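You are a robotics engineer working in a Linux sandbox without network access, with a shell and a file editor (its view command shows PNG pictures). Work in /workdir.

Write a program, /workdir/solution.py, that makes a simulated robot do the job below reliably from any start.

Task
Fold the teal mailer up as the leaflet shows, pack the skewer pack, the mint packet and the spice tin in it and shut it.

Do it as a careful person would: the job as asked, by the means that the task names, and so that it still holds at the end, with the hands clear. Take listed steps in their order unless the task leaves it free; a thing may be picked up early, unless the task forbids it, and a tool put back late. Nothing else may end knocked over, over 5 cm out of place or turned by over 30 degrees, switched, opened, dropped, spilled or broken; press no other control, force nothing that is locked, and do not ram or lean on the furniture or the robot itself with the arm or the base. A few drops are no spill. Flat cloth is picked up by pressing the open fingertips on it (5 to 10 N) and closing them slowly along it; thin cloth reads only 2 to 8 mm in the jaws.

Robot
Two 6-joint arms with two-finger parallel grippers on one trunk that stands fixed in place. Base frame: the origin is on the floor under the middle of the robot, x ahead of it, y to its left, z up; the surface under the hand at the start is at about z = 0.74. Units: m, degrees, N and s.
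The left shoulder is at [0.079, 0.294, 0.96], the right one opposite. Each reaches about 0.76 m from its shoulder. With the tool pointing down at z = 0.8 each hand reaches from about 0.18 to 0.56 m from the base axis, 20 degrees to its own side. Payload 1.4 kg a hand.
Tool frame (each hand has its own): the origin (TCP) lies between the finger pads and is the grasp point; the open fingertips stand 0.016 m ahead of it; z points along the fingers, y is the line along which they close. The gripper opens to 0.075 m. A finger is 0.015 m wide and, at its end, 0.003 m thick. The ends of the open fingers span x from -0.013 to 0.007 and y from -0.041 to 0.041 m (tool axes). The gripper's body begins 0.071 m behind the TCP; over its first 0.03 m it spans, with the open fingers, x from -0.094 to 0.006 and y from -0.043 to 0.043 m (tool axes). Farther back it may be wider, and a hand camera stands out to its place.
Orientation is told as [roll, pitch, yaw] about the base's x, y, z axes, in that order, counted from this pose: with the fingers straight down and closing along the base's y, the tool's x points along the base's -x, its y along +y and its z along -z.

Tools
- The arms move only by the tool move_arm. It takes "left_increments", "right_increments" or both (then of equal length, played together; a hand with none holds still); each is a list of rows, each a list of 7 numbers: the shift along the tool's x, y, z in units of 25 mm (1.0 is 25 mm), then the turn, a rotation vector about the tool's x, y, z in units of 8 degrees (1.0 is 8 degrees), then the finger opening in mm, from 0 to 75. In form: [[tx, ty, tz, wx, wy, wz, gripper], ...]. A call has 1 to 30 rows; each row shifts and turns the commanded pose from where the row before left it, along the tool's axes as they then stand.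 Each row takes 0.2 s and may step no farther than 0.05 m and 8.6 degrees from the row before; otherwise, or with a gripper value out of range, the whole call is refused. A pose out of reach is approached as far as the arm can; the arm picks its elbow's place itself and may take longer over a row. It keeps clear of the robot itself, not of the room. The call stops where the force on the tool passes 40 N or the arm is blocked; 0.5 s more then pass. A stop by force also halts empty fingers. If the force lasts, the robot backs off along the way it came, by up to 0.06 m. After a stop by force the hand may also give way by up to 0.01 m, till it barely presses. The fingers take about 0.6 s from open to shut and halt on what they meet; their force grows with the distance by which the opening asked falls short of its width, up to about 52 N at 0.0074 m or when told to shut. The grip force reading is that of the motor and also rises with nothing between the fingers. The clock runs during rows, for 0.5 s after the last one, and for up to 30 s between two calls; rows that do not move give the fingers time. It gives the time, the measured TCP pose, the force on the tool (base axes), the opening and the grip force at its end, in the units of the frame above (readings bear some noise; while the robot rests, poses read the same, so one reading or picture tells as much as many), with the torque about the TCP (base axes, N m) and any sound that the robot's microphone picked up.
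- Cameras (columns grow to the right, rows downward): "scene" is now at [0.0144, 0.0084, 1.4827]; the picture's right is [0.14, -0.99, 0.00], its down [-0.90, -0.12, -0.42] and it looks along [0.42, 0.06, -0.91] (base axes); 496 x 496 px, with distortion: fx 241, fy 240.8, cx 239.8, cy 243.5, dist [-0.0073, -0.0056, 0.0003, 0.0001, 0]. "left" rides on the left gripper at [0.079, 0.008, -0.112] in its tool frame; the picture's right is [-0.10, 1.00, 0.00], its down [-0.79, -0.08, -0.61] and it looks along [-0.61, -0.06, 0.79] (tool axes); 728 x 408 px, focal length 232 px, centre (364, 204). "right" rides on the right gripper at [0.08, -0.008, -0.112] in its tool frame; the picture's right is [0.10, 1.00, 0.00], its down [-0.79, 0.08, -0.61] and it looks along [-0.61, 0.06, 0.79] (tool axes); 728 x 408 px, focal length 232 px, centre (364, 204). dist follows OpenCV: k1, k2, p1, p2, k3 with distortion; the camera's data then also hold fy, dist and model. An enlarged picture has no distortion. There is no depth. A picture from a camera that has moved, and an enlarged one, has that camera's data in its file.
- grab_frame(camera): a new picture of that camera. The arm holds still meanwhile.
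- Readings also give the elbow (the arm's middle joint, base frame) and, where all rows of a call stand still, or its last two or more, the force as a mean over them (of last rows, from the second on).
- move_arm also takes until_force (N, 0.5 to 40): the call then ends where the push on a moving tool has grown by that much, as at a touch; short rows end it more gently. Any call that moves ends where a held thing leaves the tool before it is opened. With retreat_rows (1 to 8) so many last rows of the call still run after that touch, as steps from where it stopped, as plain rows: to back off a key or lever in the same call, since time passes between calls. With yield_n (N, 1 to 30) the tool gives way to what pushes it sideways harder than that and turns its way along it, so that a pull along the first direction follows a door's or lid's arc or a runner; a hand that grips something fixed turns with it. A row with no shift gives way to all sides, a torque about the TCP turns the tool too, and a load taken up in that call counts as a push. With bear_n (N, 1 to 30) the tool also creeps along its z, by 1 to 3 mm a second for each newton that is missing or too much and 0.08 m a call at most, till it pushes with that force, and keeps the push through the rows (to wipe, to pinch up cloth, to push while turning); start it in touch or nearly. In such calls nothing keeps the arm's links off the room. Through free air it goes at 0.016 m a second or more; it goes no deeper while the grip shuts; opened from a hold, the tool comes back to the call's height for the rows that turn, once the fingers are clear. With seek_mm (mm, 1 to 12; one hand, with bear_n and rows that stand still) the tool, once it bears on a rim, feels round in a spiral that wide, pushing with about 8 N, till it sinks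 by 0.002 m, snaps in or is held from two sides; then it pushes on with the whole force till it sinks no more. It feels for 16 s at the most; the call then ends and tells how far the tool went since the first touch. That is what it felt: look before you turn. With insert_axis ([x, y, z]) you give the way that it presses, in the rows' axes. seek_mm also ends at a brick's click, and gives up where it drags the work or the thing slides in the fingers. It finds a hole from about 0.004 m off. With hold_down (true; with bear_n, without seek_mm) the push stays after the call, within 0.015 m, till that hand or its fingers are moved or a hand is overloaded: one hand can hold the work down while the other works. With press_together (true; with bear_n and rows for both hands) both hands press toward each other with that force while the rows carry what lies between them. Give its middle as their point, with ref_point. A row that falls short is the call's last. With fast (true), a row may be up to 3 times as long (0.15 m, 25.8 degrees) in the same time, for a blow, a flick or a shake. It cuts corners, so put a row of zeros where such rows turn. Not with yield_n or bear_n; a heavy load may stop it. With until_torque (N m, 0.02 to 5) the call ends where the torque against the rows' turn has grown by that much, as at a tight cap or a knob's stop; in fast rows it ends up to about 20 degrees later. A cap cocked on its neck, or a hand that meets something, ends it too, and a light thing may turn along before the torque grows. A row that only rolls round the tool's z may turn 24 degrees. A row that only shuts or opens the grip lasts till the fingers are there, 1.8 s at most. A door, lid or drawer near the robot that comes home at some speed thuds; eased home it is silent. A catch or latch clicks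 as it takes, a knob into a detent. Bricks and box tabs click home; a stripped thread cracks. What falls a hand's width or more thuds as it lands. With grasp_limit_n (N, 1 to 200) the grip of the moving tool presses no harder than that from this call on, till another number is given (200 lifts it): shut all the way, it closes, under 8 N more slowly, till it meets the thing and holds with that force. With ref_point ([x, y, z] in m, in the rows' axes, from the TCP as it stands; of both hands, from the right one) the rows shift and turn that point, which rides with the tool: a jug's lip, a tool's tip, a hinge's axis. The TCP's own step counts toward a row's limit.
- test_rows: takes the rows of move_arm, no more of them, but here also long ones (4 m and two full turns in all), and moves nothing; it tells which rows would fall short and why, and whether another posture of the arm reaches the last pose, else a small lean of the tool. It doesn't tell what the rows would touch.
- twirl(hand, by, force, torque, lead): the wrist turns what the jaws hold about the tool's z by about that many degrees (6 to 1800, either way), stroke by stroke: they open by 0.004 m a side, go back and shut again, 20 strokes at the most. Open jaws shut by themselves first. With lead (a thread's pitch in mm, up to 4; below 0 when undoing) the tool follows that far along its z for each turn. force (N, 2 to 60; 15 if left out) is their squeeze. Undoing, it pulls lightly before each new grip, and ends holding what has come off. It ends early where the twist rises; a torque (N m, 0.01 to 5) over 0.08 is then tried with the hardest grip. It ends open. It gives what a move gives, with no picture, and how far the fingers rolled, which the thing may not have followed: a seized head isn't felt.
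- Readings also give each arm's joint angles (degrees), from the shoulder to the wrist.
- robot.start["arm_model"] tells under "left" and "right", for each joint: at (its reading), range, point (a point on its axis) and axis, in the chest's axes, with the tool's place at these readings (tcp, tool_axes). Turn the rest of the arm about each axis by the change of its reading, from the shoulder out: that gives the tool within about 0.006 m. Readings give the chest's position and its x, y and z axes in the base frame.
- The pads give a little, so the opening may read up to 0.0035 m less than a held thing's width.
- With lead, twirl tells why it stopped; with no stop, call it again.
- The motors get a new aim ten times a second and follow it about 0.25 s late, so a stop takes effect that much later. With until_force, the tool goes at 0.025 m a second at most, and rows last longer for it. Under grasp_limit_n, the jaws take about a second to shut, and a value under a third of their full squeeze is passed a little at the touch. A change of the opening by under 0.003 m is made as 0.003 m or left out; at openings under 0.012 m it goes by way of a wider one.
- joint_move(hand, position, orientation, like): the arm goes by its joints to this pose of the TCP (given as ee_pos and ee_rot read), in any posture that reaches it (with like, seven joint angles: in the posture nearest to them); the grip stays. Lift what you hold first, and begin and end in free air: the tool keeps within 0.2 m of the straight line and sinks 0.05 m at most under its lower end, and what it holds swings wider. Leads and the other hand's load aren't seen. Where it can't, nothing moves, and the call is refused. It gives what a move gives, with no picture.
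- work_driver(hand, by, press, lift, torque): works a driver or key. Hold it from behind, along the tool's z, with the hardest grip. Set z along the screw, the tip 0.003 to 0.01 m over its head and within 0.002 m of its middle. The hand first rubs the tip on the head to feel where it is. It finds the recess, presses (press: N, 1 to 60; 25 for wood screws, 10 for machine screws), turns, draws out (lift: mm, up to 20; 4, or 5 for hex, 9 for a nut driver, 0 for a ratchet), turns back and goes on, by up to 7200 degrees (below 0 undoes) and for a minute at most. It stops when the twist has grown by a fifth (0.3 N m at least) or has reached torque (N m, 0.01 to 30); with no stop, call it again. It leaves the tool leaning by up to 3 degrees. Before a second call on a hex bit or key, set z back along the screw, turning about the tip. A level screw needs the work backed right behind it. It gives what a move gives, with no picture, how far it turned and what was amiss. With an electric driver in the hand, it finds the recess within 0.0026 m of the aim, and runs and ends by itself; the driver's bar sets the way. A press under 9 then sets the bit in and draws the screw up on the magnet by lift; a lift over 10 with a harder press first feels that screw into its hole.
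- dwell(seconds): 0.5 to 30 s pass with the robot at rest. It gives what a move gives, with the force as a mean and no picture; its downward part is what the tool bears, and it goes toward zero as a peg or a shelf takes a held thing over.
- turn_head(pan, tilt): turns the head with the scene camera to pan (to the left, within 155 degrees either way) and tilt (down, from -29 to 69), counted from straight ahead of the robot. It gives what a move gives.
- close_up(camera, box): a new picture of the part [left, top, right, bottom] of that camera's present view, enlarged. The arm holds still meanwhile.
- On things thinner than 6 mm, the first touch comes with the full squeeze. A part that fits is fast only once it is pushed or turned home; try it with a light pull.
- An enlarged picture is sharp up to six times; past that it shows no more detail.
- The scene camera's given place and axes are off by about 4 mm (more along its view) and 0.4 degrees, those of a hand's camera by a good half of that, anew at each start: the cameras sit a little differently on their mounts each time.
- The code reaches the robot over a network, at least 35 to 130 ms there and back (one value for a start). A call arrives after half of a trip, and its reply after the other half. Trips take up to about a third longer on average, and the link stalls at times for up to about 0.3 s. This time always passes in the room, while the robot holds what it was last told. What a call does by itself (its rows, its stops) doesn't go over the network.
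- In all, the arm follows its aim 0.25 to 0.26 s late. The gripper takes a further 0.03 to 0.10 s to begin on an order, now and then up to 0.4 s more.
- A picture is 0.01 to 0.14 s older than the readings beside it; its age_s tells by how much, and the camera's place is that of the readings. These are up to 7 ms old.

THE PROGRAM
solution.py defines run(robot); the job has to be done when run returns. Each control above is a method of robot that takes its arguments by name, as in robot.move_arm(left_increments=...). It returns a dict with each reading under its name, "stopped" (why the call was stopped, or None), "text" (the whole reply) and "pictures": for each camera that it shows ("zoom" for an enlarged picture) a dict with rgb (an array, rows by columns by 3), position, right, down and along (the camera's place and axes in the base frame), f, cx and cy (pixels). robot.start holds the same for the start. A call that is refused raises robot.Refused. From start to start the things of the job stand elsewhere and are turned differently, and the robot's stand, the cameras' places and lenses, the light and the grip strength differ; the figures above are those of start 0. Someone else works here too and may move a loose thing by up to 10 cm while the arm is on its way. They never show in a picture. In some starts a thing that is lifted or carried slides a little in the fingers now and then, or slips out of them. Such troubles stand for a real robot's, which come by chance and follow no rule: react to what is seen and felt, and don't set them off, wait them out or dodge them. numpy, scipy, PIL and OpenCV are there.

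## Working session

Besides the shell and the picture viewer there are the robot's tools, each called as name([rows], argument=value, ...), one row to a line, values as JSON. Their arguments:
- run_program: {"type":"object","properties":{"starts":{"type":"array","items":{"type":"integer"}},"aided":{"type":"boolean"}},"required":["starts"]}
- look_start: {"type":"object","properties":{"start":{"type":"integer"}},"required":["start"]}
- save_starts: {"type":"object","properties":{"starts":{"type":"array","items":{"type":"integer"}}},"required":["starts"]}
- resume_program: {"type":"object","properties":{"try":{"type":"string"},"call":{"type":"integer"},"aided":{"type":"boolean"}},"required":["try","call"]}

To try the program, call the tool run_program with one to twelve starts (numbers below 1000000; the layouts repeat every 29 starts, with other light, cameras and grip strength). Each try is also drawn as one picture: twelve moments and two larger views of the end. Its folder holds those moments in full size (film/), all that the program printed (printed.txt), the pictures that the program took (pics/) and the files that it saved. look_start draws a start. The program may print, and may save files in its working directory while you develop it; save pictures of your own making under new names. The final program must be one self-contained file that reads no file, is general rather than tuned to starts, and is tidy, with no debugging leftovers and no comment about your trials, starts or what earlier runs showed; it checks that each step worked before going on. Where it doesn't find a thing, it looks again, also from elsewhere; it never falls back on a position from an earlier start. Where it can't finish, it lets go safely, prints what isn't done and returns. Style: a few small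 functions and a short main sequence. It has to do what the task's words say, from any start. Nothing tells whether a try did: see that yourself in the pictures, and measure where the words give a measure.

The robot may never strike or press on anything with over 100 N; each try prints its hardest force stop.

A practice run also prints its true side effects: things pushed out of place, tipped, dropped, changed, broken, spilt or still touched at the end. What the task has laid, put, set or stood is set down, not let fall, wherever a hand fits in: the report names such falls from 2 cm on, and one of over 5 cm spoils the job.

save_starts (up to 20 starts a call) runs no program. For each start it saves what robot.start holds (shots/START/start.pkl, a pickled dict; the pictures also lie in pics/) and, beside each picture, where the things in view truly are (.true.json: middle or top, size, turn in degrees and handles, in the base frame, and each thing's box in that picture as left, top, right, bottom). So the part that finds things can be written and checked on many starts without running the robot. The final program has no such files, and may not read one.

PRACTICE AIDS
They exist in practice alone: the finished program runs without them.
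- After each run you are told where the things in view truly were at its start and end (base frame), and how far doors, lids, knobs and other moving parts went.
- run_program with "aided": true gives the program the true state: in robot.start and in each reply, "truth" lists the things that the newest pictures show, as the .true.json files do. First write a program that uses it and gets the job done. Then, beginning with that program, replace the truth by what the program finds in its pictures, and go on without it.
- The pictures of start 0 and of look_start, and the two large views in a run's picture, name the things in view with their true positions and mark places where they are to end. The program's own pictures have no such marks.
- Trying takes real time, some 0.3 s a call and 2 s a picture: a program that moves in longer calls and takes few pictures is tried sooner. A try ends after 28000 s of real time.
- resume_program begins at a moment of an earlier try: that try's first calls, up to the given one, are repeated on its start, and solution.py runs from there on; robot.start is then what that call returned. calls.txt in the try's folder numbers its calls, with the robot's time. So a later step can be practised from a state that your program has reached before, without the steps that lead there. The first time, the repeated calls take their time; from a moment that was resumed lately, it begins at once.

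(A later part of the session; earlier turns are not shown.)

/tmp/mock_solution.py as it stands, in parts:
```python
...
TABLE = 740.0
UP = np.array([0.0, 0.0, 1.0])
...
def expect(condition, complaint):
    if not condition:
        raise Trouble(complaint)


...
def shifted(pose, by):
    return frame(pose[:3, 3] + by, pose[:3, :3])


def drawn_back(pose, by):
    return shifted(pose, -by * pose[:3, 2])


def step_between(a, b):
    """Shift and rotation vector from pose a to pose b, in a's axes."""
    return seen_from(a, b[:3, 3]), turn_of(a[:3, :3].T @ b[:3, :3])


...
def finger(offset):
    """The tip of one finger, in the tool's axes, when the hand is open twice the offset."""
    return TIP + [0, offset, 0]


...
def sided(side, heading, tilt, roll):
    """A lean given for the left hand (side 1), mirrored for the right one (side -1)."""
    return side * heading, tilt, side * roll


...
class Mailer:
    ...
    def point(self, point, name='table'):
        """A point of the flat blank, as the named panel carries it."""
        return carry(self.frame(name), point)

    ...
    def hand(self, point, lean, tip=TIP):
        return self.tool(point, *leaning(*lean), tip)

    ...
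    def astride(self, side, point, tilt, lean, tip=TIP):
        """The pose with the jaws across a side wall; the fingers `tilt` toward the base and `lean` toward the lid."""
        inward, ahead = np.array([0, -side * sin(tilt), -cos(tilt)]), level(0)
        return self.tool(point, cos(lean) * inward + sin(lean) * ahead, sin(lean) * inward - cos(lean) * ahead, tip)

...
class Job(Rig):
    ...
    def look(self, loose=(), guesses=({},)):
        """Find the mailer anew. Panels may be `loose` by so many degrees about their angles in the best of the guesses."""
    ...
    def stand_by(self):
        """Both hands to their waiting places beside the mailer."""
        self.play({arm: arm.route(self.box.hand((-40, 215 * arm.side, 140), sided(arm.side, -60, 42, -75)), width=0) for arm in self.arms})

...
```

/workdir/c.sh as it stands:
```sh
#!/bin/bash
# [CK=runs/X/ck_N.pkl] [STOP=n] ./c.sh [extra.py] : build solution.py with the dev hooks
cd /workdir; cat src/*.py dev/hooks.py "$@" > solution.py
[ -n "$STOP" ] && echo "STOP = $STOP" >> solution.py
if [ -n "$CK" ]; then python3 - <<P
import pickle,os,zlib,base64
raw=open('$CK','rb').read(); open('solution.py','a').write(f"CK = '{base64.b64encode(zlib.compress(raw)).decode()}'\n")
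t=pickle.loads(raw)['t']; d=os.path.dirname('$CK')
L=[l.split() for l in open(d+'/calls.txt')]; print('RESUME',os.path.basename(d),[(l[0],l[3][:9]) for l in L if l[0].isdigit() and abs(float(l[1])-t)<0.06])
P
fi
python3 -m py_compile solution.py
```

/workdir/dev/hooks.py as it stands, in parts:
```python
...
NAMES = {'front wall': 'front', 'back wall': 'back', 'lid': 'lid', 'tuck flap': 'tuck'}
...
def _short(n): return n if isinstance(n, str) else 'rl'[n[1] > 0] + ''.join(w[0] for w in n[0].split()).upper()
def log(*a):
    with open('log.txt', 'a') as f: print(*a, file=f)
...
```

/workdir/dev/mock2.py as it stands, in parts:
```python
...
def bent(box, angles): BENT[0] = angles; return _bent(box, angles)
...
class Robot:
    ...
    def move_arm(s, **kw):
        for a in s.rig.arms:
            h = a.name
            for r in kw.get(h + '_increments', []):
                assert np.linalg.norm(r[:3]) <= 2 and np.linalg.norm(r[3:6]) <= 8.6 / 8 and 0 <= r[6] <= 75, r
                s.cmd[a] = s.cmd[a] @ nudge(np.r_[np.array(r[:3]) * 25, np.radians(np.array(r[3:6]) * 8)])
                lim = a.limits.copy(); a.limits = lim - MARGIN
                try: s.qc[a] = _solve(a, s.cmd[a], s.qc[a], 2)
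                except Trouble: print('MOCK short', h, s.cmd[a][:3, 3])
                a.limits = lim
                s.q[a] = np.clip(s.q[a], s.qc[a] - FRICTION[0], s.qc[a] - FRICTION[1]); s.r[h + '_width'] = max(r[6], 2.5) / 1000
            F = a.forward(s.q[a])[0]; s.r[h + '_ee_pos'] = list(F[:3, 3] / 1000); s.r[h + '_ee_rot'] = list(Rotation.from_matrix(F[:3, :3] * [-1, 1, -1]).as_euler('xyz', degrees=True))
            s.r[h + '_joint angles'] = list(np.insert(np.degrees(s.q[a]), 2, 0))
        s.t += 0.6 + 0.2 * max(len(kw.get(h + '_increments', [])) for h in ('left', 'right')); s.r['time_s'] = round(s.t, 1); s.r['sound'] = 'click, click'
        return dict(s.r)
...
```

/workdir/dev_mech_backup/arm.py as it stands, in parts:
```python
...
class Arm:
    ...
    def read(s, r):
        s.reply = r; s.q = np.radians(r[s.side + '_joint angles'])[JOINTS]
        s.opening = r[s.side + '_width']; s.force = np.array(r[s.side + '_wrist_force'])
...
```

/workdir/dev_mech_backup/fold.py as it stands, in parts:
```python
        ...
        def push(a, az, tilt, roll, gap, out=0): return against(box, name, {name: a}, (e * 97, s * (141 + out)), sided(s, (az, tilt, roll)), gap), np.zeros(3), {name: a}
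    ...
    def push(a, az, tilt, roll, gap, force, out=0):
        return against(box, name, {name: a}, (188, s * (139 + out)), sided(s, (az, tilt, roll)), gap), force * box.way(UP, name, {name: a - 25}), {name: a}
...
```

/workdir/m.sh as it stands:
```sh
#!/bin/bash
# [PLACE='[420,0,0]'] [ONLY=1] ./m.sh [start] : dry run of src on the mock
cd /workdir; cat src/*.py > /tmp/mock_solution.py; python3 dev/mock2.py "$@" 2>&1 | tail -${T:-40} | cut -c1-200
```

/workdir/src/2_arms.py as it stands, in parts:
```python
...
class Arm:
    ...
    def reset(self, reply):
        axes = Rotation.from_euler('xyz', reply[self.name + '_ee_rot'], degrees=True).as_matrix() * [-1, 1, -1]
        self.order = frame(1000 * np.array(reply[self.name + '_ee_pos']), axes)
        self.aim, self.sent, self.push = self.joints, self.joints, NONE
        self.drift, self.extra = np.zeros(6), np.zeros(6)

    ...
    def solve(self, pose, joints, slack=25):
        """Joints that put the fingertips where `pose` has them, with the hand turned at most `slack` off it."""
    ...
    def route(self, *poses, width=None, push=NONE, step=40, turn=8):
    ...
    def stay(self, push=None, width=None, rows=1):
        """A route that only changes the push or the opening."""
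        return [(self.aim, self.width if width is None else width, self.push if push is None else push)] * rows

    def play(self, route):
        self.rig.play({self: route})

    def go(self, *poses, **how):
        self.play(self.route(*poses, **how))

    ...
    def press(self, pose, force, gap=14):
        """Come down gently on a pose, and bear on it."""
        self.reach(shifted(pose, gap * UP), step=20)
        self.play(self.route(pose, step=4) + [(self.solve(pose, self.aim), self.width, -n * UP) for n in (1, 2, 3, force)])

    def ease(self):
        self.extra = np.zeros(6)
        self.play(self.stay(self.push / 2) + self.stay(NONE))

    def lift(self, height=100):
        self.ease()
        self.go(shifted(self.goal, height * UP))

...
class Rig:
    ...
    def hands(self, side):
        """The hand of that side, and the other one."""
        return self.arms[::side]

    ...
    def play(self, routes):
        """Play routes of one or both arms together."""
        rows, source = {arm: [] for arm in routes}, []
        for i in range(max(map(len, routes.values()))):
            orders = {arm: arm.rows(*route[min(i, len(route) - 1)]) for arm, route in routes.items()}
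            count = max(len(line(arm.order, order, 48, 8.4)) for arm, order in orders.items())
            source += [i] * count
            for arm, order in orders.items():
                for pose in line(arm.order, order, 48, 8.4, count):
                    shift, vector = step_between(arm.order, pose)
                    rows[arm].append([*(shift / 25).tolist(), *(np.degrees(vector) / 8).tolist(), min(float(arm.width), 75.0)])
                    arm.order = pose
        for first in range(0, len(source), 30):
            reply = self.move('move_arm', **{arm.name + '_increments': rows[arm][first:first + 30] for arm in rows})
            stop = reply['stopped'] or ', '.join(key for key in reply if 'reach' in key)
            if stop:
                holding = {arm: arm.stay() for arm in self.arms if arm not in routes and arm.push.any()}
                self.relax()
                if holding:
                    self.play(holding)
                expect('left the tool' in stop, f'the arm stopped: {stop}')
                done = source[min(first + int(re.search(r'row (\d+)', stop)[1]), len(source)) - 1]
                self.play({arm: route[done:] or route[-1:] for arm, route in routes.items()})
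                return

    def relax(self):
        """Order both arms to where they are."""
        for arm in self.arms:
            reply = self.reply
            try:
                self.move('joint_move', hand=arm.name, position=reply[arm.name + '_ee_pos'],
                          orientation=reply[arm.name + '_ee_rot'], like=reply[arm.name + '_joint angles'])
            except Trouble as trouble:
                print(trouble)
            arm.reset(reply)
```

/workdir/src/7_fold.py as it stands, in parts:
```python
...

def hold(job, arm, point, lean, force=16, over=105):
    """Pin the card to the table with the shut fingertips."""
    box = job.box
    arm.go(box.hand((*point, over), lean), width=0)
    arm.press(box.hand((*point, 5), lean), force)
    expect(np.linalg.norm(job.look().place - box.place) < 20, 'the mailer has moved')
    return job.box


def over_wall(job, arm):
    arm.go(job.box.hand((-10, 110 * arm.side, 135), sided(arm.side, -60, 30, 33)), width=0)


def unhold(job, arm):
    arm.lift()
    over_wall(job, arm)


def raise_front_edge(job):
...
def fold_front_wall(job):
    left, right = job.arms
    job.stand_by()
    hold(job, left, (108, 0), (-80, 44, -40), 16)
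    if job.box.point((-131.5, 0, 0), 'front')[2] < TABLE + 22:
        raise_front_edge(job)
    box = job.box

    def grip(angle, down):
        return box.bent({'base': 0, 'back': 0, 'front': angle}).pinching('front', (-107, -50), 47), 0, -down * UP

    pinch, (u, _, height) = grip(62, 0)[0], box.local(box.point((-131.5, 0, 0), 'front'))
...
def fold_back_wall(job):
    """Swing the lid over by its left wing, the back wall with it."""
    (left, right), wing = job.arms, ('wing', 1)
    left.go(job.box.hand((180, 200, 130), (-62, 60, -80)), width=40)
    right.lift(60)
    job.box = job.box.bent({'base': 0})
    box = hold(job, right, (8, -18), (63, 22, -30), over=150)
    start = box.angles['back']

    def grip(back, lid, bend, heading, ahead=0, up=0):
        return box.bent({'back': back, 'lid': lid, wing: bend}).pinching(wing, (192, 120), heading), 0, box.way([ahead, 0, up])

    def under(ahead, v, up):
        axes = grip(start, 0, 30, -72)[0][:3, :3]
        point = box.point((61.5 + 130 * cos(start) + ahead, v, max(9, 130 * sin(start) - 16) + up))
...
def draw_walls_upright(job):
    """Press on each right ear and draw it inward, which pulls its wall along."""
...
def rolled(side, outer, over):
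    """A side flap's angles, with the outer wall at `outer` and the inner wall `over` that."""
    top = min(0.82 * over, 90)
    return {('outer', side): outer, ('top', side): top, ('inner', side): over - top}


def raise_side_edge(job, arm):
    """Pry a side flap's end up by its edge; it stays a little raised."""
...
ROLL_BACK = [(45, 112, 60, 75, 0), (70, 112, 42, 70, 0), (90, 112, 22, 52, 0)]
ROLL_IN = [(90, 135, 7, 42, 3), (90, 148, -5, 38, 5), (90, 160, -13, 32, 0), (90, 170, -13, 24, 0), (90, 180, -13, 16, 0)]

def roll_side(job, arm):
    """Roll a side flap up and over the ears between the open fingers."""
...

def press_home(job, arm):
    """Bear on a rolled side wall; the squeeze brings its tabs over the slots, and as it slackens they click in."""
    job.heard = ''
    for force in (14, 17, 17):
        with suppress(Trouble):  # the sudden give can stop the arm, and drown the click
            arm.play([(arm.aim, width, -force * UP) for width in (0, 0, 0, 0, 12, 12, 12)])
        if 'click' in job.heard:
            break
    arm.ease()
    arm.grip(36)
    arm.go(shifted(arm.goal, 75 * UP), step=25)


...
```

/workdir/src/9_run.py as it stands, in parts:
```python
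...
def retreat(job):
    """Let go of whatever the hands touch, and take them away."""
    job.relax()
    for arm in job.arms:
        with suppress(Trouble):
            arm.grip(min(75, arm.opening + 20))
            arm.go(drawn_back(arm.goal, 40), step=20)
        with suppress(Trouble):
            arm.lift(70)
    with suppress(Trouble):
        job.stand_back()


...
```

```bash
cd /workdir && python3 - <<'E'
p='src/7_fold.py'; s=open(p).read()
s=s.replace("(90, 180, -13, 16, 0)]","(90, 180, -13, 18, 0)]")
s=s.replace('''def unhold(job, arm):
    arm.lift()
    over_wall(job, arm)
''','''def unhold(job, arm):
    arm.ease()
    arm.go(shifted(drawn_back(arm.goal, 70), 35 * UP))
    over_wall(job, arm)
''')
a=s.index('def press_home(')
s=s[:a]+'''def press_home(job, arm, force, width):
    """Bear on a rolled side wall with the palm, while the tilted fingers keep its tabs over the slots."""
    pose = job.box.astride(arm.side, (18, 94.5 * arm.side, 16), -11, 38, finger(-9 * arm.side))
    with suppress(Trouble):  # the sudden give can stop the arm, and drown the click
        arm.play(arm.route(pose, step=4, push=-6 * UP) + [(arm.solve(pose, arm.aim), width, -n * UP) for n in (10, force, force, force)])


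def hold_base(job, holder):
    over_wall(job, holder)
    return hold(job, holder, (8, 44 * holder.side), sided(holder.side, -62, 30, 29))


def fold_side_wall(job, side):
    arm, holder = job.hands(side)
    if hold_base(job, holder).point((0, 249 * side, 0), ('inner', side))[2] < TABLE + 18:
        raise_side_edge(job, arm)
    roll_side(job, arm)
    job.box, job.heard = job.box.bent({**rolled(side, 90, 180), ('front ear', side): 90, ('back ear', side): 90}), ''
    press_home(job, arm, 14, 18)
    if 'click' not in job.heard and holder is job.right:  # leaning walls lift the ears, and these prop the side wall
        unhold(job, holder)
        draw_walls_upright(job)
        job.box = job.box.bent({'front': 88, 'back': 88})
        hold_base(job, holder)
    for force, width in ((18, 18), (18, 14), (20, 18)):
        if 'click' not in job.heard:
            press_home(job, arm, force, width)
    arm.ease()
    arm.grip(36)
    arm.go(shifted(arm.goal, 75 * UP), job.box.hand((-40, 215 * side, 140), sided(side, -60, 42, -75)), step=25)
    unhold(job, holder)
    job.stand_by()
    box = job.look({'front': 4, 'back': 4, **dict.fromkeys(rolled(side, 0, 0), 8)},
                   [{}, {('outer', side): 50, ('top', side): 50, ('inner', side): 63}])
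    expect(box.angles['outer', side] > 83, 'a side wall has not locked')
'''
open(p,'w').write(s)
p='src/2_arms.py'; s=open(p).read()
s=s.replace('''                holding = {arm: arm.stay() for arm in self.arms if arm not in routes and arm.push.any()}
                self.relax()
                if holding:
                    self.play(holding)
''','''                self.relax(routes)
''')
s=s.replace('''    def relax(self):
        """Order both arms to where they are."""
''','''    def relax(self, stopped=()):
        """Order both arms to where they are; one that only held something down then bears on it again."""
        holding = {arm: arm.stay() for arm in self.arms if arm not in stopped and arm.push.any()}
''')
s=s.replace('''            arm.reset(reply)
''','''            arm.reset(reply)
        if holding:
            self.play(holding)
''')
open(p,'w').write(s)
p='src/9_run.py'; s=open(p).read()
s=s.replace('''    """Let go of whatever the hands touch, and take them away."""
    job.relax()
    for arm in job.arms:
''','''    """Let go of whatever the hands touch and take them away, last the one that holds the mailer down."""
    with suppress(Trouble):
        job.relax()
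    for arm in sorted(job.arms, key=lambda arm: -arm.push[2] * (arm.width == 0)):
''')
open(p,'w').write(s)
E
sed -i "s/s.r\['sound'\] = 'click, click'/s.r['sound'] = os.environ.get('SOUND','')/" dev/mock2.py; PLACE='[430,0,0]' STEPS='[6,7,8,9,10]' STATE=1 ./m.sh 0 2>&1 | grep -v "hit ('\(top\|inner\)'" | tail -32
```

```text
0 edge 204 at [430.   0.   0.]
The mailer is folded, packed and shut.
draw_walls_upright hit ('wing', -1) 1 right body 0 at 1204,1205
glide arms 2 l3-l3 at 312
press_home arms 9 l3-l3 at 1275
unhold arms 15 l3-l3 at 1054
unhold arms 19 l3-body at 1055
hold arms 3 l3-finger at 1043<hold_base:1280
hold ARMS CMD 2 l3-finger at 1043<hold_base:1280,1044<hold_base:1280
hold arms 2 l3-body at 1044<hold_base:1280
hold hit tuck 5 right l3 0 at 1044<hold_base:1280
hold hit front 5 right body 90 at 1044<hold_base:1280
fold_side_wall arms 14 l3-l3 at 1298,1300
mock ok 234 s
```

```bash
cd /workdir && python3 - <<'E'
p='src/7_fold.py'; s=open(p).read()
s=s.replace('''def hold(job, arm, point, lean, force=16, over=105):
    """Pin the card to the table with the shut fingertips."""
    box = job.box
    arm.go(box.hand((*point, over), lean), width=0)
    arm.press(box.hand((*point, 5), lean), force)
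''','''def hold(job, arm, point, lean, over=35):
    """Pin the card to the table with the shut fingertips."""
    box = job.box
    pose = box.hand((*point, 5), lean)
    arm.go(shifted(drawn_back(pose, 70), over * UP), width=0)
    arm.press(pose, 16)
''')
s=s.replace("hold(job, left, (108, 0), (-80, 44, -40), 16)","hold(job, left, (108, 0), (-80, 44, -40))").replace("over=150","over=85")
open(p,'w').write(s)
E
PLACE='[430,0,0]' STEPS='[3,4,5,6,7,8,9,10]' ./m.sh 0 2>&1 | grep -v "hit ('\(top\|inner\)'" | tail -32
```

```text
0 edge 204 at [430.   0.   0.]
The mailer is folded, packed and shut.
fold_front_wall ELBOW 19 right at 1103
fold_front_wall TRUNK CMD 17 right at 1103,1104
fold_front_wall leaned 12 right[ 16.  81.  43.  85.  27. -55.] at 1110,1112
hold hit front 0 right body 80 at 1045<fold_back_wall:1123,1045<hold_base:1281
push_flap arms 14 cam-body at 1164<fold_ears:1186,1165<fold_ears:1186
draw_walls_upright hit ('wing', -1) 1 right body 0 at 1205,1206
glide arms 2 l3-l3 at 312
press_home arms 9 l3-l3 at 1276
unhold arms 15 l3-l3 at 1055
unhold arms 19 l3-body at 1056
hold arms 19 l3-body at 1044<hold_base:1281
hold arms 15 l3-l3 at 1045<hold_base:1281
hold ARMS CMD 7 l3-body at 1045<hold_base:1281
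hold hit tuck 5 right l3 0 at 1045<hold_base:1281
fold_side_wall arms 14 l3-l3 at 1299,1301
mock ok 481 s
```

```bash
cd /workdir && python3 - <<'E'
p='src/7_fold.py'; s=open(p).read()
s=s.replace('''        job.box = job.box.bent({'front': 88, 'back': 88})
        hold_base(job, holder)
''','''        job.box = job.box.bent({'front': 88, 'back': 88})
''')
s=s.replace('''    arm.ease()
    arm.grip(36)
    arm.go(shifted(arm.goal, 75 * UP), job.box.hand((-40, 215 * side, 140), sided(side, -60, 42, -75)), step=25)
    unhold(job, holder)
''','''    arm.ease()
    if 'click' not in job.heard and not holder.push.any():  # a loose flap would wedge between the fingers and lift the mailer
        hold_base(job, holder)
    arm.grip(36)
    arm.go(shifted(arm.goal, 75 * UP), job.box.hand((-40, 215 * side, 140), sided(side, -60, 42, -75)), step=25)
    if holder.push.any():
        unhold(job, holder)
''')
s=s.replace('''def hold(job, arm, point, lean, over=35):''','''def hold(job, arm, point, lean, back=70, over=35):''').replace("drawn_back(pose, 70), over * UP","drawn_back(pose, back), over * UP").replace("over=85","0, 145")
open(p,'w').write(s)
E
PLACE='[430,0,0]' STEPS='[3,4,5,6,7,8,9,10]' ./m.sh 0 2>&1 | grep -v "hit ('\(top\|inner\)'" | tail -32
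```

```text
0 edge 204 at [430.   0.   0.]
The mailer is folded, packed and shut.
fold_front_wall ELBOW 19 right at 1103
fold_front_wall TRUNK CMD 17 right at 1103,1104
fold_front_wall leaned 12 right[ 16.  81.  43.  85.  27. -55.] at 1110,1112
hold hit front 0 right body 80 at 1045<fold_back_wall:1123,1045<hold_base:1281
push_flap arms 14 cam-body at 1164<fold_ears:1186,1165<fold_ears:1186
draw_walls_upright hit ('wing', -1) 1 right body 0 at 1205,1206
glide arms 2 l3-l3 at 312
press_home arms 9 l3-l3 at 1276
unhold arms 15 l3-l3 at 1055
unhold arms 19 l3-body at 1056
hold arms 19 l3-body at 1044<hold_base:1281
hold arms 15 l3-l3 at 1045<hold_base:1281
hold hit tuck 5 right l3 0 at 1045<hold_base:1281
fold_side_wall arms 14 l3-l3 at 1298,1302
mock ok 481 s
```

```bash
cd /workdir && cat > dev/x1.py <<'E'

def fine(job, tag, arm):
    T = {t['name'].replace('teal mailer ', ''): t for t in job.last.get('truth', [])}; c = arm.name[0]
    log('     ', tag, ' '.join(f"{_short(n)}={T[k]['now']:.1f}" for k, n in NAMES.items() if k in T and _short(n) in ('front', 'back', c + 'O', c + 'T', c + 'I')), f"w={arm.opening:.1f} g={job.reply[arm.name + '_gripper_force']}", np.degrees(step_between(arm.goal, arm.pose)[1]))
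_ph = press_home
def press_home(job, arm, force, width):
    fine(job, 'before', arm); _ph(job, arm, force, width); fine(job, f'F{force} w{width}', arm)
E
CK=runs/070_start12/ck_9.pkl ./c.sh dev/x1.py
```

```text
RESUME 070_start12 [('387', 'move_arm')]
```

resume_program(try="070_start12", call=387, aided=true)

```text
start 12: the program ran to its end; ended at 1087 s after 339 calls; force stops 0; side effects: none; picture: runs/078_start12/film.png
truly, at the start (base frame, m): teal mailer middle [0.276, 0.117, 0.741], turned -91.0 degrees; skewer pack middle [0.376, -0.327, 0.748], turned -115.0 degrees; teal mailer inside top [0.28, 0.117, 0.743], turned -91.0 degrees; mint packet middle [0.438, 0.386, 0.748], turned 128.0 degrees; spice tin middle [0.227, 0.463, 0.748], turned 122.0 degrees; teal mailer right outer wall middle [0.274, -0.022, 0.741], turned to 0.0 degrees (shut 90.0, open 0.0); teal mailer right front ear middle [0.178, -0.009, 0.741], turned to -0.0 degrees (shut 90.0, open 0.0); teal mailer right wall top middle [0.273, -0.061, 0.741], turned to 0.0 degrees (shut 90.0, open 0.0); teal mailer front wall middle [0.179, 0.119, 0.741], turned to 0.0 degrees (shut 90.0, open 0.0); teal mailer right back ear middle [0.37, -0.012, 0.741], turned to 0.0 degrees (shut 90.0, open 0.0); teal mailer back wall middle [0.373, 0.115, 0.741], turned to -0.0 degrees (shut 90.0, open 0.0); teal mailer right inner wall middle [0.273, -0.099, 0.741], turned to 0.0 degrees (shut 90.0, open 0.0); teal mailer left inner wall middle [0.28, 0.333, 0.741], turned to 0.0 degrees (shut 90.0, open 0.0); teal mailer left wall top middle [0.279, 0.295, 0.741], turned to 0.0 degrees (shut 90.0, open 0.0); teal mailer right lid wing middle [0.467, -0.005, 0.741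], turned to 0.0 degrees (shut 90.0, open 0.0); teal mailer left outer wall middle [0.278, 0.256, 0.741], turned to 0.0 degrees (shut 90.0, open 0.0)
truly, at the end (base frame, m): teal mailer middle [0.427, 0.021, 0.741], turned -89.0 degrees; teal mailer inside top [0.431, 0.021, 0.743], turned -89.0 degrees; mint packet middle [0.425, 0.024, 0.767], turned 101.0 degrees
truly, parts that move: teal mailer right outer wall turns from 90 (shut) to 0 (open) degrees: 0 at the start, 0 to 90.4 on the way, 89.6 at the end; teal mailer right front ear turns from 90 (shut) to 0 (open) degrees: -0 at the start, -0 to 97.6 on the way, 89.6 at the end; teal mailer right wall top turns from 90 (shut) to 0 (open) degrees: 0 at the start, -0.1 to 99.1 on the way, 93.8 at the end; teal mailer front wall turns from 90 (shut) to 0 (open) degrees: 0 at the start, 0 to 91.1 on the way, 89.3 at the end; teal mailer right back ear turns from 90 (shut) to 0 (open) degrees: 0 at the start, 0 to 93.7 on the way, 89.6 at the end; teal mailer back wall turns from 90 (shut) to 0 (open) degrees: -0 at the start, -0 to 91.1 on the way, 91.1 at the end; teal mailer right inner wall turns from 90 (shut) to 0 (open) degrees: 0 at the start, 0 to 99.5 on the way, 85.6 at the end; teal mailer left inner wall turns from 90 (shut) to 0 (open) degrees: 0 at the start, 0 to 110 on the way, 99.3 at the end
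The mailer is folded, packed and shut.
```

```bash
cd /workdir; d=$(ls -d runs/* | tail -1); grep -v "reach:\|raise_side\|relax:.*|$\|lift:\|over_wall\|stand_b\|retreat\|roll_side" $d/log.txt | sed 's/<fold_side_wall:[0-9]*//; s/follow:306<//' | cut -c1-150 | tail -n +10
```

```text
  615 glide:312 L p22,84,42 e4,-2,1 w42 F-5,4,4 | lFE=90 lBE=91 lO=89 lT=83 lI=54
  617 glide:312 L p16,87,32 e-2,-4,-7 w39 F-3,4,3 | lBE=89 lI=69
  619 glide:312 L p16,95,33 e-2,-1,-4 w32 F-5,7,0 | lI=81
  625 glide:312 L p21,98,35 e3,-1,1 w24 F0,-2,4 | lBE=91 lT=73 lI=99
  627 glide:312 L p21,102,35 e3,-2,3 w18 F3,-5,1 | lT=69 lI=110
      before front=83.3 back=83.6 lO=90.4 lT=68.6 lI=110.0 w=18.3 g=4.7 [ 0.2 -0.3 -0.8]
  630 press_home:1276<press_home:1607 L p22,101,19 e4,-2,1 w18 F-1,1,3 | lT=74 lI=106  STOP stopped in row 8 (left hand): the held thing left the tool
  634 press_home:1276<press_home:1607 L p18,99,15 e0,-4,-2 w18 F0,3,11 | lT=76
      F14 w18 front=83.4 back=83.4 lO=90.1 lT=75.6 lI=104.6 w=17.7 g=0.9 [ 1.1  0.1 -0.9]
  635 ease:277<unhold:1055 R p8,-44,7 e0,0,2 w0 F-8,-4,5 | lI=104
  636 unhold:1056 R p0,-70,109 e8,5,8 w0 F-2,0,-4 |
  639 draw_walls_upright:1196 R p-31,-152,106 e-1,-2,-4 w0 F1,0,3 |
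  640 draw_walls_upright:1203 R p-47,-80,88 e-8,0,-4 w0 F2,-1,4 | lT=80
  646 press:273<draw_walls_upright:1204 R p-39,-79,68 e1,1,1 w0 F1,-1,8 |
  648 draw_walls_upright:1205 R p-33,-78,66 e-1,2,2 w0 F-8,0,9 | front=91 rFE=98
  651 draw_walls_upright:1203 R p55,-83,96 e1,1,4 w0 F-6,-4,2 |
  658 press:273<draw_walls_upright:1204 R p56,-82,69 e1,1,2 w0 F1,-1,7 |
  659 draw_walls_upright:1205 R p52,-82,69 e4,2,4 w0 F7,1,1 | back=91 rBE=88
  662 draw_walls_upright:1207 R p10,-174,131 e10,-4,1 w0 F-1,1,-5 |
      before front=91.0 back=91.1 lO=90.3 lT=80.0 lI=100.2 w=17.9 g=2.3 [ 0.9  0.5 -0.5]
  663 press_home:1276<press_home:1607 L p16,100,14 e-2,-4,-4 w18 F1,0,16 |
      F18 w18 front=91.0 back=91.1 lO=90.3 lT=80.0 lI=100.2 w=17.9 g=2.2 [ 1.   0.7 -0.5]
      before front=91.0 back=91.1 lO=90.3 lT=80.0 lI=100.2 w=17.9 g=2.2 [ 1.   0.7 -0.5]
  666 press_home:1276<press_home:1607 L p16,95,13 e-2,-8,-5 w15 F0,2,16 | y=15
      F18 w14 front=91.0 back=91.1 lO=90.3 lT=80.1 lI=100.1 w=15.0 g=11.4 [ 2.1  0.9 -2. ]
      before front=91.0 back=91.1 lO=90.3 lT=80.1 lI=100.1 w=15.0 g=11.4 [ 2.1  0.9 -2. ]
  668 press_home:1276<press_home:1607 L p14,99,12 e-4,-5,-5 w18 F2,1,16 | x=429 y=18 yaw=2
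      F20 w18 front=91.0 back=91.0 lO=89.9 lT=81.2 lI=99.1 w=18.2 g=1.4 [ 1.5  1.3 -0.5]
  669 ease:277 L p19,100,17 e1,-4,0 w18 F1,0,1 |
  672 hold:1044<hold_base:1281 R p-16,-76,96 e-7,-1,-4 w0 F-8,-5,0 |
  679 press:273<hold:1045 R p4,-46,5 e-4,-2,0 w0 F-2,-2,22 |
679 LOOK hold:1046<hold_base:1281 [427.   11.6   1.9] d-2,-6,0 front=91 back=90 lFE=90 lBE=90 lW=10 lO=89 lT=90(81) lI=90(99) rFE=93 rBE=91(88) | 
  681 grip:289 L p18,102,18 e1,-3,1 w36 F0,1,0 |
  684 fold_side_wall:1302 L p-41,220,132 e-1,5,-8 w36 F-7,-4,-2 |
  685 ease:277<unhold:1055 R p9,-43,6 e-2,-1,1 w0 F-2,-4,8 |
  686 unhold:1056 R p4,-69,107 e8,5,6 w0 F-2,0,-3 |
691 LOOK fold_side_wall:1306 [425.4  11.5   2.3] d-4,-6,0 front=93 back=90 lFE=90 lBE=90 lW=9 lO=89 lT=89(80) lI=90(99) rFE=95 rBE=89 | 
691 STEP 10 lock the right wall
  697 hold:1044<hold_base:1281 L p-15,78,94 e-7,3,-7 w0 F-6,4,-1 |
  704 press:273<hold:1045 L p2,45,3 e-6,1,-2 w0 F-1,0,20 |
704 LOOK hold:1046<hold_base:1281 [425.2  11.5   2.3] d-4,-7,0 front=93 back=90 lFE=90 lBE=90 lW=9 lO=89 lT=89(80) lI=90(99) rFE=96 rBE=89 | 
  738 glide:312 R p21,-205,60 e3,-5,-2 w9 F4,-2,-7 | rO=15 rT=36 rI=8
  740 glide:312 R p20,-174,79 e2,-3,0 w50 F2,-3,4 | rO=40 rT=40 rI=10
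  742 glide:312 R p19,-129,84 e1,-2,3 w75 F-2,-3,6 | rO=66
  743 glide:312 R p21,-86,78 e3,-1,7 w75 F-6,-5,6 | rBE=90 rO=90
  746 glide:312 R p25,-79,67 e7,0,10 w62 F-2,-3,-4 | rT=68 rI=14
  748 glide:312 R p26,-83,48 e8,4,7 w42 F-5,-4,5 | rT=99 rI=30
  750 glide:312 R p18,-86,36 e0,6,-4 w36 F-3,-3,3 | rI=50
  753 glide:312 R p18,-92,35 e0,4,-2 w32 F-5,-7,1 | rFE=93 rI=62
  755 glide:312 R p19,-94,36 e1,5,2 w25 F-3,-2,6 | rBE=94 rT=81 rI=86
  758 glide:312 R p23,-100,38 e5,3,6 w18 F1,0,0 | rFE=90 rBE=90 rI=100 x=432 y=20  STOP stopped in row 6 (right hand): the held thing left the tool; t
  761 glide:312 R p22,-99,38 e4,4,5 w18 F1,1,5 |
      before back=90.4 rO=89.7 rT=80.2 rI=99.1 w=18.2 g=1.0 [-0.7 -0.5  0.6]
  764 press_home:1276<press_home:1607 R p16,-102,14 e-2,1,-3 w18 F1,2,17 | rT=90 rI=90
      F14 w18 back=90.4 rO=90.3 rT=90.3 rI=89.8 w=18.3 g=1.3 [-0.6  0.9  0.5]
      before back=90.4 rO=90.3 rT=90.3 rI=89.8 w=18.3 g=1.3 [-0.6  0.9  0.5]
  765 press_home:1276<press_home:1607 R p14,-103,12 e-4,0,-6 w18 F1,2,20 | rT=94 rI=86
      F18 w18 back=90.4 rO=90.3 rT=94.0 rI=86.3 w=18.3 g=0.9 [-0.6  1.2  0.5]
      before back=90.4 rO=90.3 rT=94.0 rI=86.3 w=18.3 g=0.9 [-0.6  1.2  0.5]
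  768 press_home:1276<press_home:1607 R p14,-101,12 e-4,2,-5 w15 F-2,-1,23 |
      F18 w14 back=90.4 rO=90.3 rT=94.0 rI=86.4 w=15.2 g=11.6 [-1.4  1.5  1.9]
      before back=90.4 rO=90.3 rT=94.0 rI=86.4 w=15.2 g=11.6 [-1.4  1.5  1.9]
  770 press_home:1276<press_home:1607 R p12,-102,11 e-6,1,-7 w18 F0,-1,23 |
      F20 w18 back=90.3 rO=90.4 rT=94.1 rI=85.3 w=18.5 g=1.5 [-1.3  1.7  1. ]
  771 ease:277 R p17,-100,15 e-1,4,-3 w18 F-1,0,4 |
  772 grip:289 R p18,-100,15 e0,3,-2 w36 F1,0,3 |
  775 fold_side_wall:1302 R p-40,-220,133 e0,-5,-7 w36 F-8,2,-1 |
  776 ease:277<unhold:1055 L p10,46,8 e2,2,3 w0 F-4,4,5 |
  778 unhold:1056 L p-4,72,102 e4,-3,1 w0 F-2,-1,-3 |
782 LOOK fold_side_wall:1306 [427.9  12.9   3.2] d-4,-6,0 front=93 back=89 lFE=90 lBE=90 lW=9 lO=89 lT=89(80) lI=91(99) rFE=90 rBE=90 rO=89 rT=91(94) 
782 STEP 11 pack the skewer pack
787 LOOK lies_in_box:1350<pack:1377 [427.8  12.9   3.2] d-4,-6,0 front=93 back=89 lFE=90 lBE=90 lW=10 lO=89 lT=89(80) lI=91(99) rFE=90 rBE=90 rO=89 rT
  794 fetch:1365<pack:1378 R p-80,-442,86 e0,0,1 w75 F0,0,3 |
  807 grip:289<take:1332 R p-81,-443,5 e-1,-1,0 w35 F1,0,0 | skx=379 sky=-428
  810 fetch:1367<pack:1378 R p-15,-225,42 e0,0,0 w35 F-8,-1,0 | skx=430 sky=-207 skz=786 skw=-95
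810 LOOK fetch:1369<pack:1378 [427.9  12.9   3.2] d-4,-6,0 front=93 back=89 lFE=90 lBE=90 lW=10 lO=89 lT=88(80) lI=91(99) rFE=90 rBE=90 rO=89 rT=90(94
  814 fetch:1370<pack:1378 R p0,0,101 e0,0,0 w35 F-8,-7,-1 | sky=18 skz=844 skt=8
  818 set_down:1341<fetch:1371 R p0,0,11 e0,0,4 w35 F0,0,5 | skx=430 sky=18 skz=754
  820 grip:289<set_down:1343 R p1,2,10 e1,2,3 w45 F-1,-2,5 | x=430 skz=751 skt=0
  823 set_down:1344<fetch:1371 R p-11,-229,124 e4,1,3 w45 F8,2,-1 | x=428 y=18 skx=427 skw=-97
829 LOOK lies_in_box:1350<pack:1381 [423.7  12.    2.3] d-4,-6,0 front=92 back=89 lFE=90 lBE=90 lW=10 lO=89 lT=89(80) lI=92(99) rFE=90 rBE=90 rO=89 rT
829 STEP 12 pack the mint packet
830 LOOK lies_in_box:1350<pack:1377 [423.7  12.1   2.3] d-4,-6,0 front=92 back=89 lFE=90 lBE=90 lW=10 lO=89 lT=89(80) lI=92(99) rFE=90 rBE=90 rO=89 rT
  836 fetch:1365<pack:1378 L p70,419,85 e-4,-1,0 w75 F-10,-4,0 |
  846 grip:289<take:1332 L p77,420,5 e3,1,0 w51 F-3,-1,4 | mix=485 miy=443
  849 fetch:1367<pack:1378 L p-14,222,40 e1,-3,-2 w51 F9,0,-3 | mix=404 miy=242 miz=784 miw=101
849 LOOK fetch:1369<pack:1378 [423.7  12.1   2.3] d-4,-6,0 front=92 back=89 lFE=90 lBE=90 lW=10 lO=89 lT=88(80) lI=92(99) rFE=90 rBE=90 rO=89 rT=89(94
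  852 fetch:1370<pack:1378 L p-3,-1,98 e-3,-1,-3 w51 F-8,7,-1 | mix=423 miy=21 miz=840 mit=8
  858 set_down:1341<fetch:1371 L p0,0,29 e0,-1,6 w51 F0,-1,7 | miz=770
  859 grip:289<set_down:1343 L p4,-1,26 e4,-1,3 w61 F0,0,6 | mix=426 miz=767 mit=0
  863 set_down:1344<fetch:1371 L p-15,230,120 e0,0,-1 w61 F6,-2,0 | x=426 skx=425 mix=424
868 LOOK lies_in_box:1350<pack:1381 [421.9  12.6   2.3] d-4,-6,0 front=91 back=89 lFE=90 lBE=90 lW=10 lO=89 lT=88(80) lI=92(99) rFE=90 rBE=90 rO=89 rT
868 STEP 13 pack the spice tin
869 LOOK lies_in_box:1350<pack:1377 [422.   12.6   2.3] d-4,-6,0 front=91 back=89 lFE=90 lBE=90 lW=10 lO=89 lT=88(80) lI=92(99) rFE=90 rBE=90 rO=89 rT
  876 fetch:1365<pack:1378 L p-122,458,84 e-4,1,-1 w75 F0,2,3 |
  888 grip:289<take:1332 L p-118,456,5 e0,-1,0 w55 F-4,-4,2 | spx=290
  891 fetch:1367<pack:1378 L p-16,223,42 e-1,-2,0 w55 F-7,0,0 | spx=400 spy=244 spz=787 spw=101
891 LOOK fetch:1369<pack:1378 [422.   12.6   2.3] d-4,-6,0 front=91 back=89 lFE=90 lBE=90 lW=10 lO=89 lT=88(80) lI=92(99) rFE=90 rBE=90 rO=89 rT=88(94
  894 fetch:1370<pack:1378 L p-2,-3,101 e-2,-3,0 w55 F-7,6,-2 | spx=422 spy=20 spz=842 spt=8
  901 set_down:1341<fetch:1371 L p1,0,45 e1,0,6 w55 F-1,0,7 | spz=787
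  903 grip:289<set_down:1343 L p0,-2,46 e0,-2,7 w64 F1,0,0 | spz=783 spt=0
  907 set_down:1344<fetch:1371 L p-13,233,120 e2,3,-1 w64 F9,-1,-1 |
912 LOOK lies_in_box:1350<pack:1381 [422.   12.5   2.3] d-4,-6,0 front=91 back=89 lFE=90 lBE=90 lW=10 lO=89 lT=88(80) lI=93(99) rFE=90 rBE=90 rO=89 rT
912 STEP 14 fold the tuck flap
915 LOOK fold_tuck:1407 [422.   12.6   2.2] d-4,-6,0 front=91 back=89 lFE=90 lBE=90 lW=10 lO=89 lT=88(80) lI=93(99) rFE=90 rBE=90 rO=89 rT=88(94) rI=9
  919 take_tuck:1400<fold_tuck:1412 R p66,-138,244 e3,-2,-6 w36 F-4,2,0 |
  925 pinch:284<take_tuck:1402 R p62,-62,233 e-2,0,-1 w2 F-3,2,0 |
  927 fold_tuck:1414 R p28,-64,226 e-7,-2,-3 w2 F5,-1,6 | lid=9 tuck=15 sky=16 miy=20 miw=103 spy=19
  929 fold_tuck:1414 R p22,-64,212 e1,-2,-2 w2 F-2,-4,10 | lid=5 tuck=53 x=424 yaw=4 skx=423 skw=-95 mix=422
  931 fold_tuck:1414 R p16,-64,193 e1,-2,-1 w2 F1,-4,9 | tuck=84
  932 fold_tuck:1414 R p20,-62,184 e3,0,4 w2 F-4,-1,7 | tuck=102 x=426 skx=426 skz=753 mix=424 miz=769 miw=105 spz=785 spw=103
  939 wait:338<fold_tuck:1415 | spx=426
  941 fold_tuck:1416 R p27,-62,212 e1,0,-2 w2 F-2,1,-1 | lid=1 tuck=59 x=424 y=21 skx=424 sky=19 skz=751 mix=422 miy=23 miz=767 miw=103 spx=423 spy=23
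  942 ease:277<let_go:292 R p27,-62,214 e1,0,0 w2 F-1,2,0 |
  943 let_go:293<fold_tuck:1417 R p27,-62,215 e1,0,1 w36 F-1,1,-5 | tuck=57
  944 let_go:294<fold_tuck:1417 R p17,-140,226 e5,0,3 w36 F1,4,-5 |
944 LOOK expect_bent:798<fold_tuck:1418 [420.2  14.3   2.7] d-4,-7,0 front=91 back=89 tuck=57 lFE=90 lBE=90 lW=10 lO=89 lT=88(80) lI=93(99) rFE=90 rBE
944 STEP 15 fold the left wing
  946 take_tuck:1400<fold_wing:1427 R p15,-136,221 e3,-1,-1 w36 F-7,1,1 |
  953 pinch:284<take_tuck:1402 R p27,-62,214 e1,0,-1 w2 F2,-2,4 |
  954 fold_wing:1428 R p26,-63,212 e1,-1,-3 w2 F2,-2,8 |
954 LOOK fold_wing:1429 [420.   14.4   2.6] d-4,-7,0 front=91 back=89 tuck=57 lFE=90 lBE=90 lW=10 lO=89 lT=88(80) lI=93(99) rFE=90 rBE=90 rO=89 rT=87(
  956 push_flap:1162<fold_wing:1430 L p117,180,148 e8,3,-5 w0 F-7,-2,0 |
  962 push_flap:1164 L p63,141,128 e-4,1,0 w0 F9,2,-3 |
  964 push_flap:1164 L p24,132,128 e-9,1,1 w0 F8,4,-3 | lW=48
  966 push_flap:1164 L p2,92,130 e-12,-5,3 w0 F7,4,-4 | lW=91
  968 push_flap:1164 L p21,61,133 e-2,-2,5 w0 F6,1,-3 | lW=128
  969 push_flap:1164 L p32,52,123 e-3,0,-5 w0 F1,2,4 | lW=144
  970 insist:268<push_flap:1165 L p36,53,126 e1,1,-1 w0 F1,2,4 | lW=147 yaw=2 skw=-97
  970 insist:268<push_flap:1165 L p37,53,127 e2,1,-1 w0 F3,2,2 |
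  971 insist:268<push_flap:1165 L p37,53,127 e2,1,-1 w0 F1,1,1 |
  978 wait:338<push_flap:1166 |
  980 push_flap:1167 L p28,132,127 e5,3,0 w0 F-7,-2,2 | lW=87
  982 push_flap:1168<fold_wing:1430 L p32,194,149 e9,5,1 w0 F-6,-4,2 |
  982 ease:277<let_go:292 R p27,-62,213 e1,0,-2 w2 F0,-1,2 |
  984 let_go:293<fold_wing:1431 R p27,-62,212 e1,0,-3 w36 F1,-1,1 |
  985 let_go:294<fold_wing:1431 R p16,-140,225 e4,0,2 w36 F-1,3,-5 |
985 LOOK fold_wing:1432 [420.7  14.7   2.2] d-4,-6,0 front=92 back=89 tuck=58 lFE=90 lBE=90 lW=87 lO=89 lT=88(80) lI=93(99) rFE=90 rBE=90 rO=89 rT=84(
985 STEP 16 fold the right wing
  991 take_tuck:1400<fold_wing:1427 L p19,140,230 e7,5,7 w36 F-4,-2,-3 |
  998 pinch:284<take_tuck:1402 L p26,64,217 e0,2,3 w2 F4,-1,0 | skx=426 sky=21 mix=424 miy=25 spx=425 spy=25
  999 fold_wing:1428 L p24,65,214 e-2,3,-1 w2 F5,0,2 |
999 LOOK fold_wing:1429 [421.1  15.8   2.3] d-4,-6,0 front=92 back=89 tuck=56 lFE=90 lBE=90 lW=87 lO=89 lT=87(80) lI=93(99) rFE=90 rBE=90 rO=89 rT=83(
  1004 push_flap:1162<fold_wing:1430 R p107,-175,155 e-2,2,1 w0 F-12,4,0 |
  1010 push_flap:1164 R p63,-136,126 e-4,3,-2 w0 F11,-2,-4 | rW=8
  1012 push_flap:1164 R p25,-132,127 e-8,-1,-1 w0 F10,-4,-2 | rW=42 x=421 skx=422 mix=421 miw=101 spx=421 spw=99
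  1014 push_flap:1164 R p2,-90,129 e-12,6,1 w0 F9,-3,-4 | rW=94
  1015 push_flap:1164 R p18,-60,130 e-5,4,2 w0 F7,-1,-4 | rW=133
  1017 push_flap:1164 R p30,-51,121 e-5,1,-6 w0 F0,-2,4 | rW=150
  1018 insist:268<push_flap:1165 R p34,-52,124 e-1,0,-4 w0 F1,-1,3 | rW=153 x=423
  1018 insist:268<push_flap:1165 R p36,-53,125 e1,-1,-3 w0 F2,0,2 | spx=423
  1019 insist:268<push_flap:1165 R p36,-53,125 e1,-1,-3 w0 F3,-1,0 |
  1026 wait:338<push_flap:1166 | skx=424
  1028 push_flap:1167 R p24,-129,127 e1,0,-1 w0 F-8,1,2 | rW=91
  1029 push_flap:1168<fold_wing:1430 R p27,-189,145 e4,0,-2 w0 F-2,2,-2 |
  1030 ease:277<let_go:292 L p22,63,215 e-4,2,1 w2 F1,-1,0 |
  1032 let_go:293<fold_wing:1431 L p22,63,217 e-4,2,3 w36 F0,-1,-1 |
  1033 let_go:294<fold_wing:1431 L p19,143,229 e8,4,7 w36 F0,-4,-6 |
1033 LOOK fold_wing:1432 [421.   15.3   1.6] d-2,-7,0 front=90 back=90 tuck=55 lFE=90 lBE=90 lW=87 lO=89 lT=88(80) lI=93(99) rFE=90 rBE=90 rW=90 rO=89
1033 STEP 17 shut the lid
1033 LOOK shut_lid:1437 [421.2  15.4   1.6] d-2,-7,0 front=90 back=90 tuck=55 lFE=90 lBE=90 lW=86 lO=89 lT=88(80) lI=93(99) rFE=90 rBE=90 rW=90 rO=89 
  1040 shut_lid:1447 R p24,3,264 e0,3,-3 w52 F-6,-10,-3 |
  1046 glide:312 R p31,0,220 e-3,0,-8 w52 F6,8,3 | lid=4 tuck=82
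  1048 glide:312 R p19,0,182 e-2,0,-2 w52 F-8,-9,0 | lid=14 tuck=107
  1050 glide:312 R p-2,0,151 e-4,0,-2 w46 F-12,-11,-1 | lid=27 tuck=111
  1052 glide:312 R p-2,2,150 e2,2,6 w35 F8,10,8 | lid=29 tuck=121 skx=422
  1054 glide:312 R p-18,1,134 e3,1,10 w36 F5,7,4 | lid=43
  1056 glide:312 R p-31,0,111 e-1,0,8 w35 F2,6,3 | lid=59 tuck=117 lW=89
  1058 glide:312 R p-36,0,89 e-1,0,0 w39 F1,2,5 | lid=73 tuck=105 x=429 skx=429 mix=428 spx=428
  1059 shut_lid:1452 R p-42,2,92 e7,2,5 w48 F-4,-8,2 | lid=71 tuck=103 x=427 skx=427 mix=426 spx=426
  1061 shut_lid:1452 R p-51,4,76 e7,4,1 w61 F3,1,5 | lid=79 tuck=99
  1062 shut_lid:1452 R p-53,3,61 e8,3,2 w66 F2,0,5 | front=89 lid=88 tuck=92
  1063 shut_lid:1452 R p-55,2,55 e6,2,-2 w66 F2,0,9 | lid=91 tuck=88
  1064 shut_lid:1452 R p-56,1,53 e6,1,-4 w66 F1,0,14 |
  1074 wait:338<shut_lid:1453 |
1085 LOOK shut_lid:1457 [422.8  15.2   1.2] d-4,-6,0 front=90 back=88(91) lid=95(91) tuck=90 lFE=90 lBE=90 lW=90 lO=90 lT=87(80) lI=93(99) rFE=90 rBE=
```

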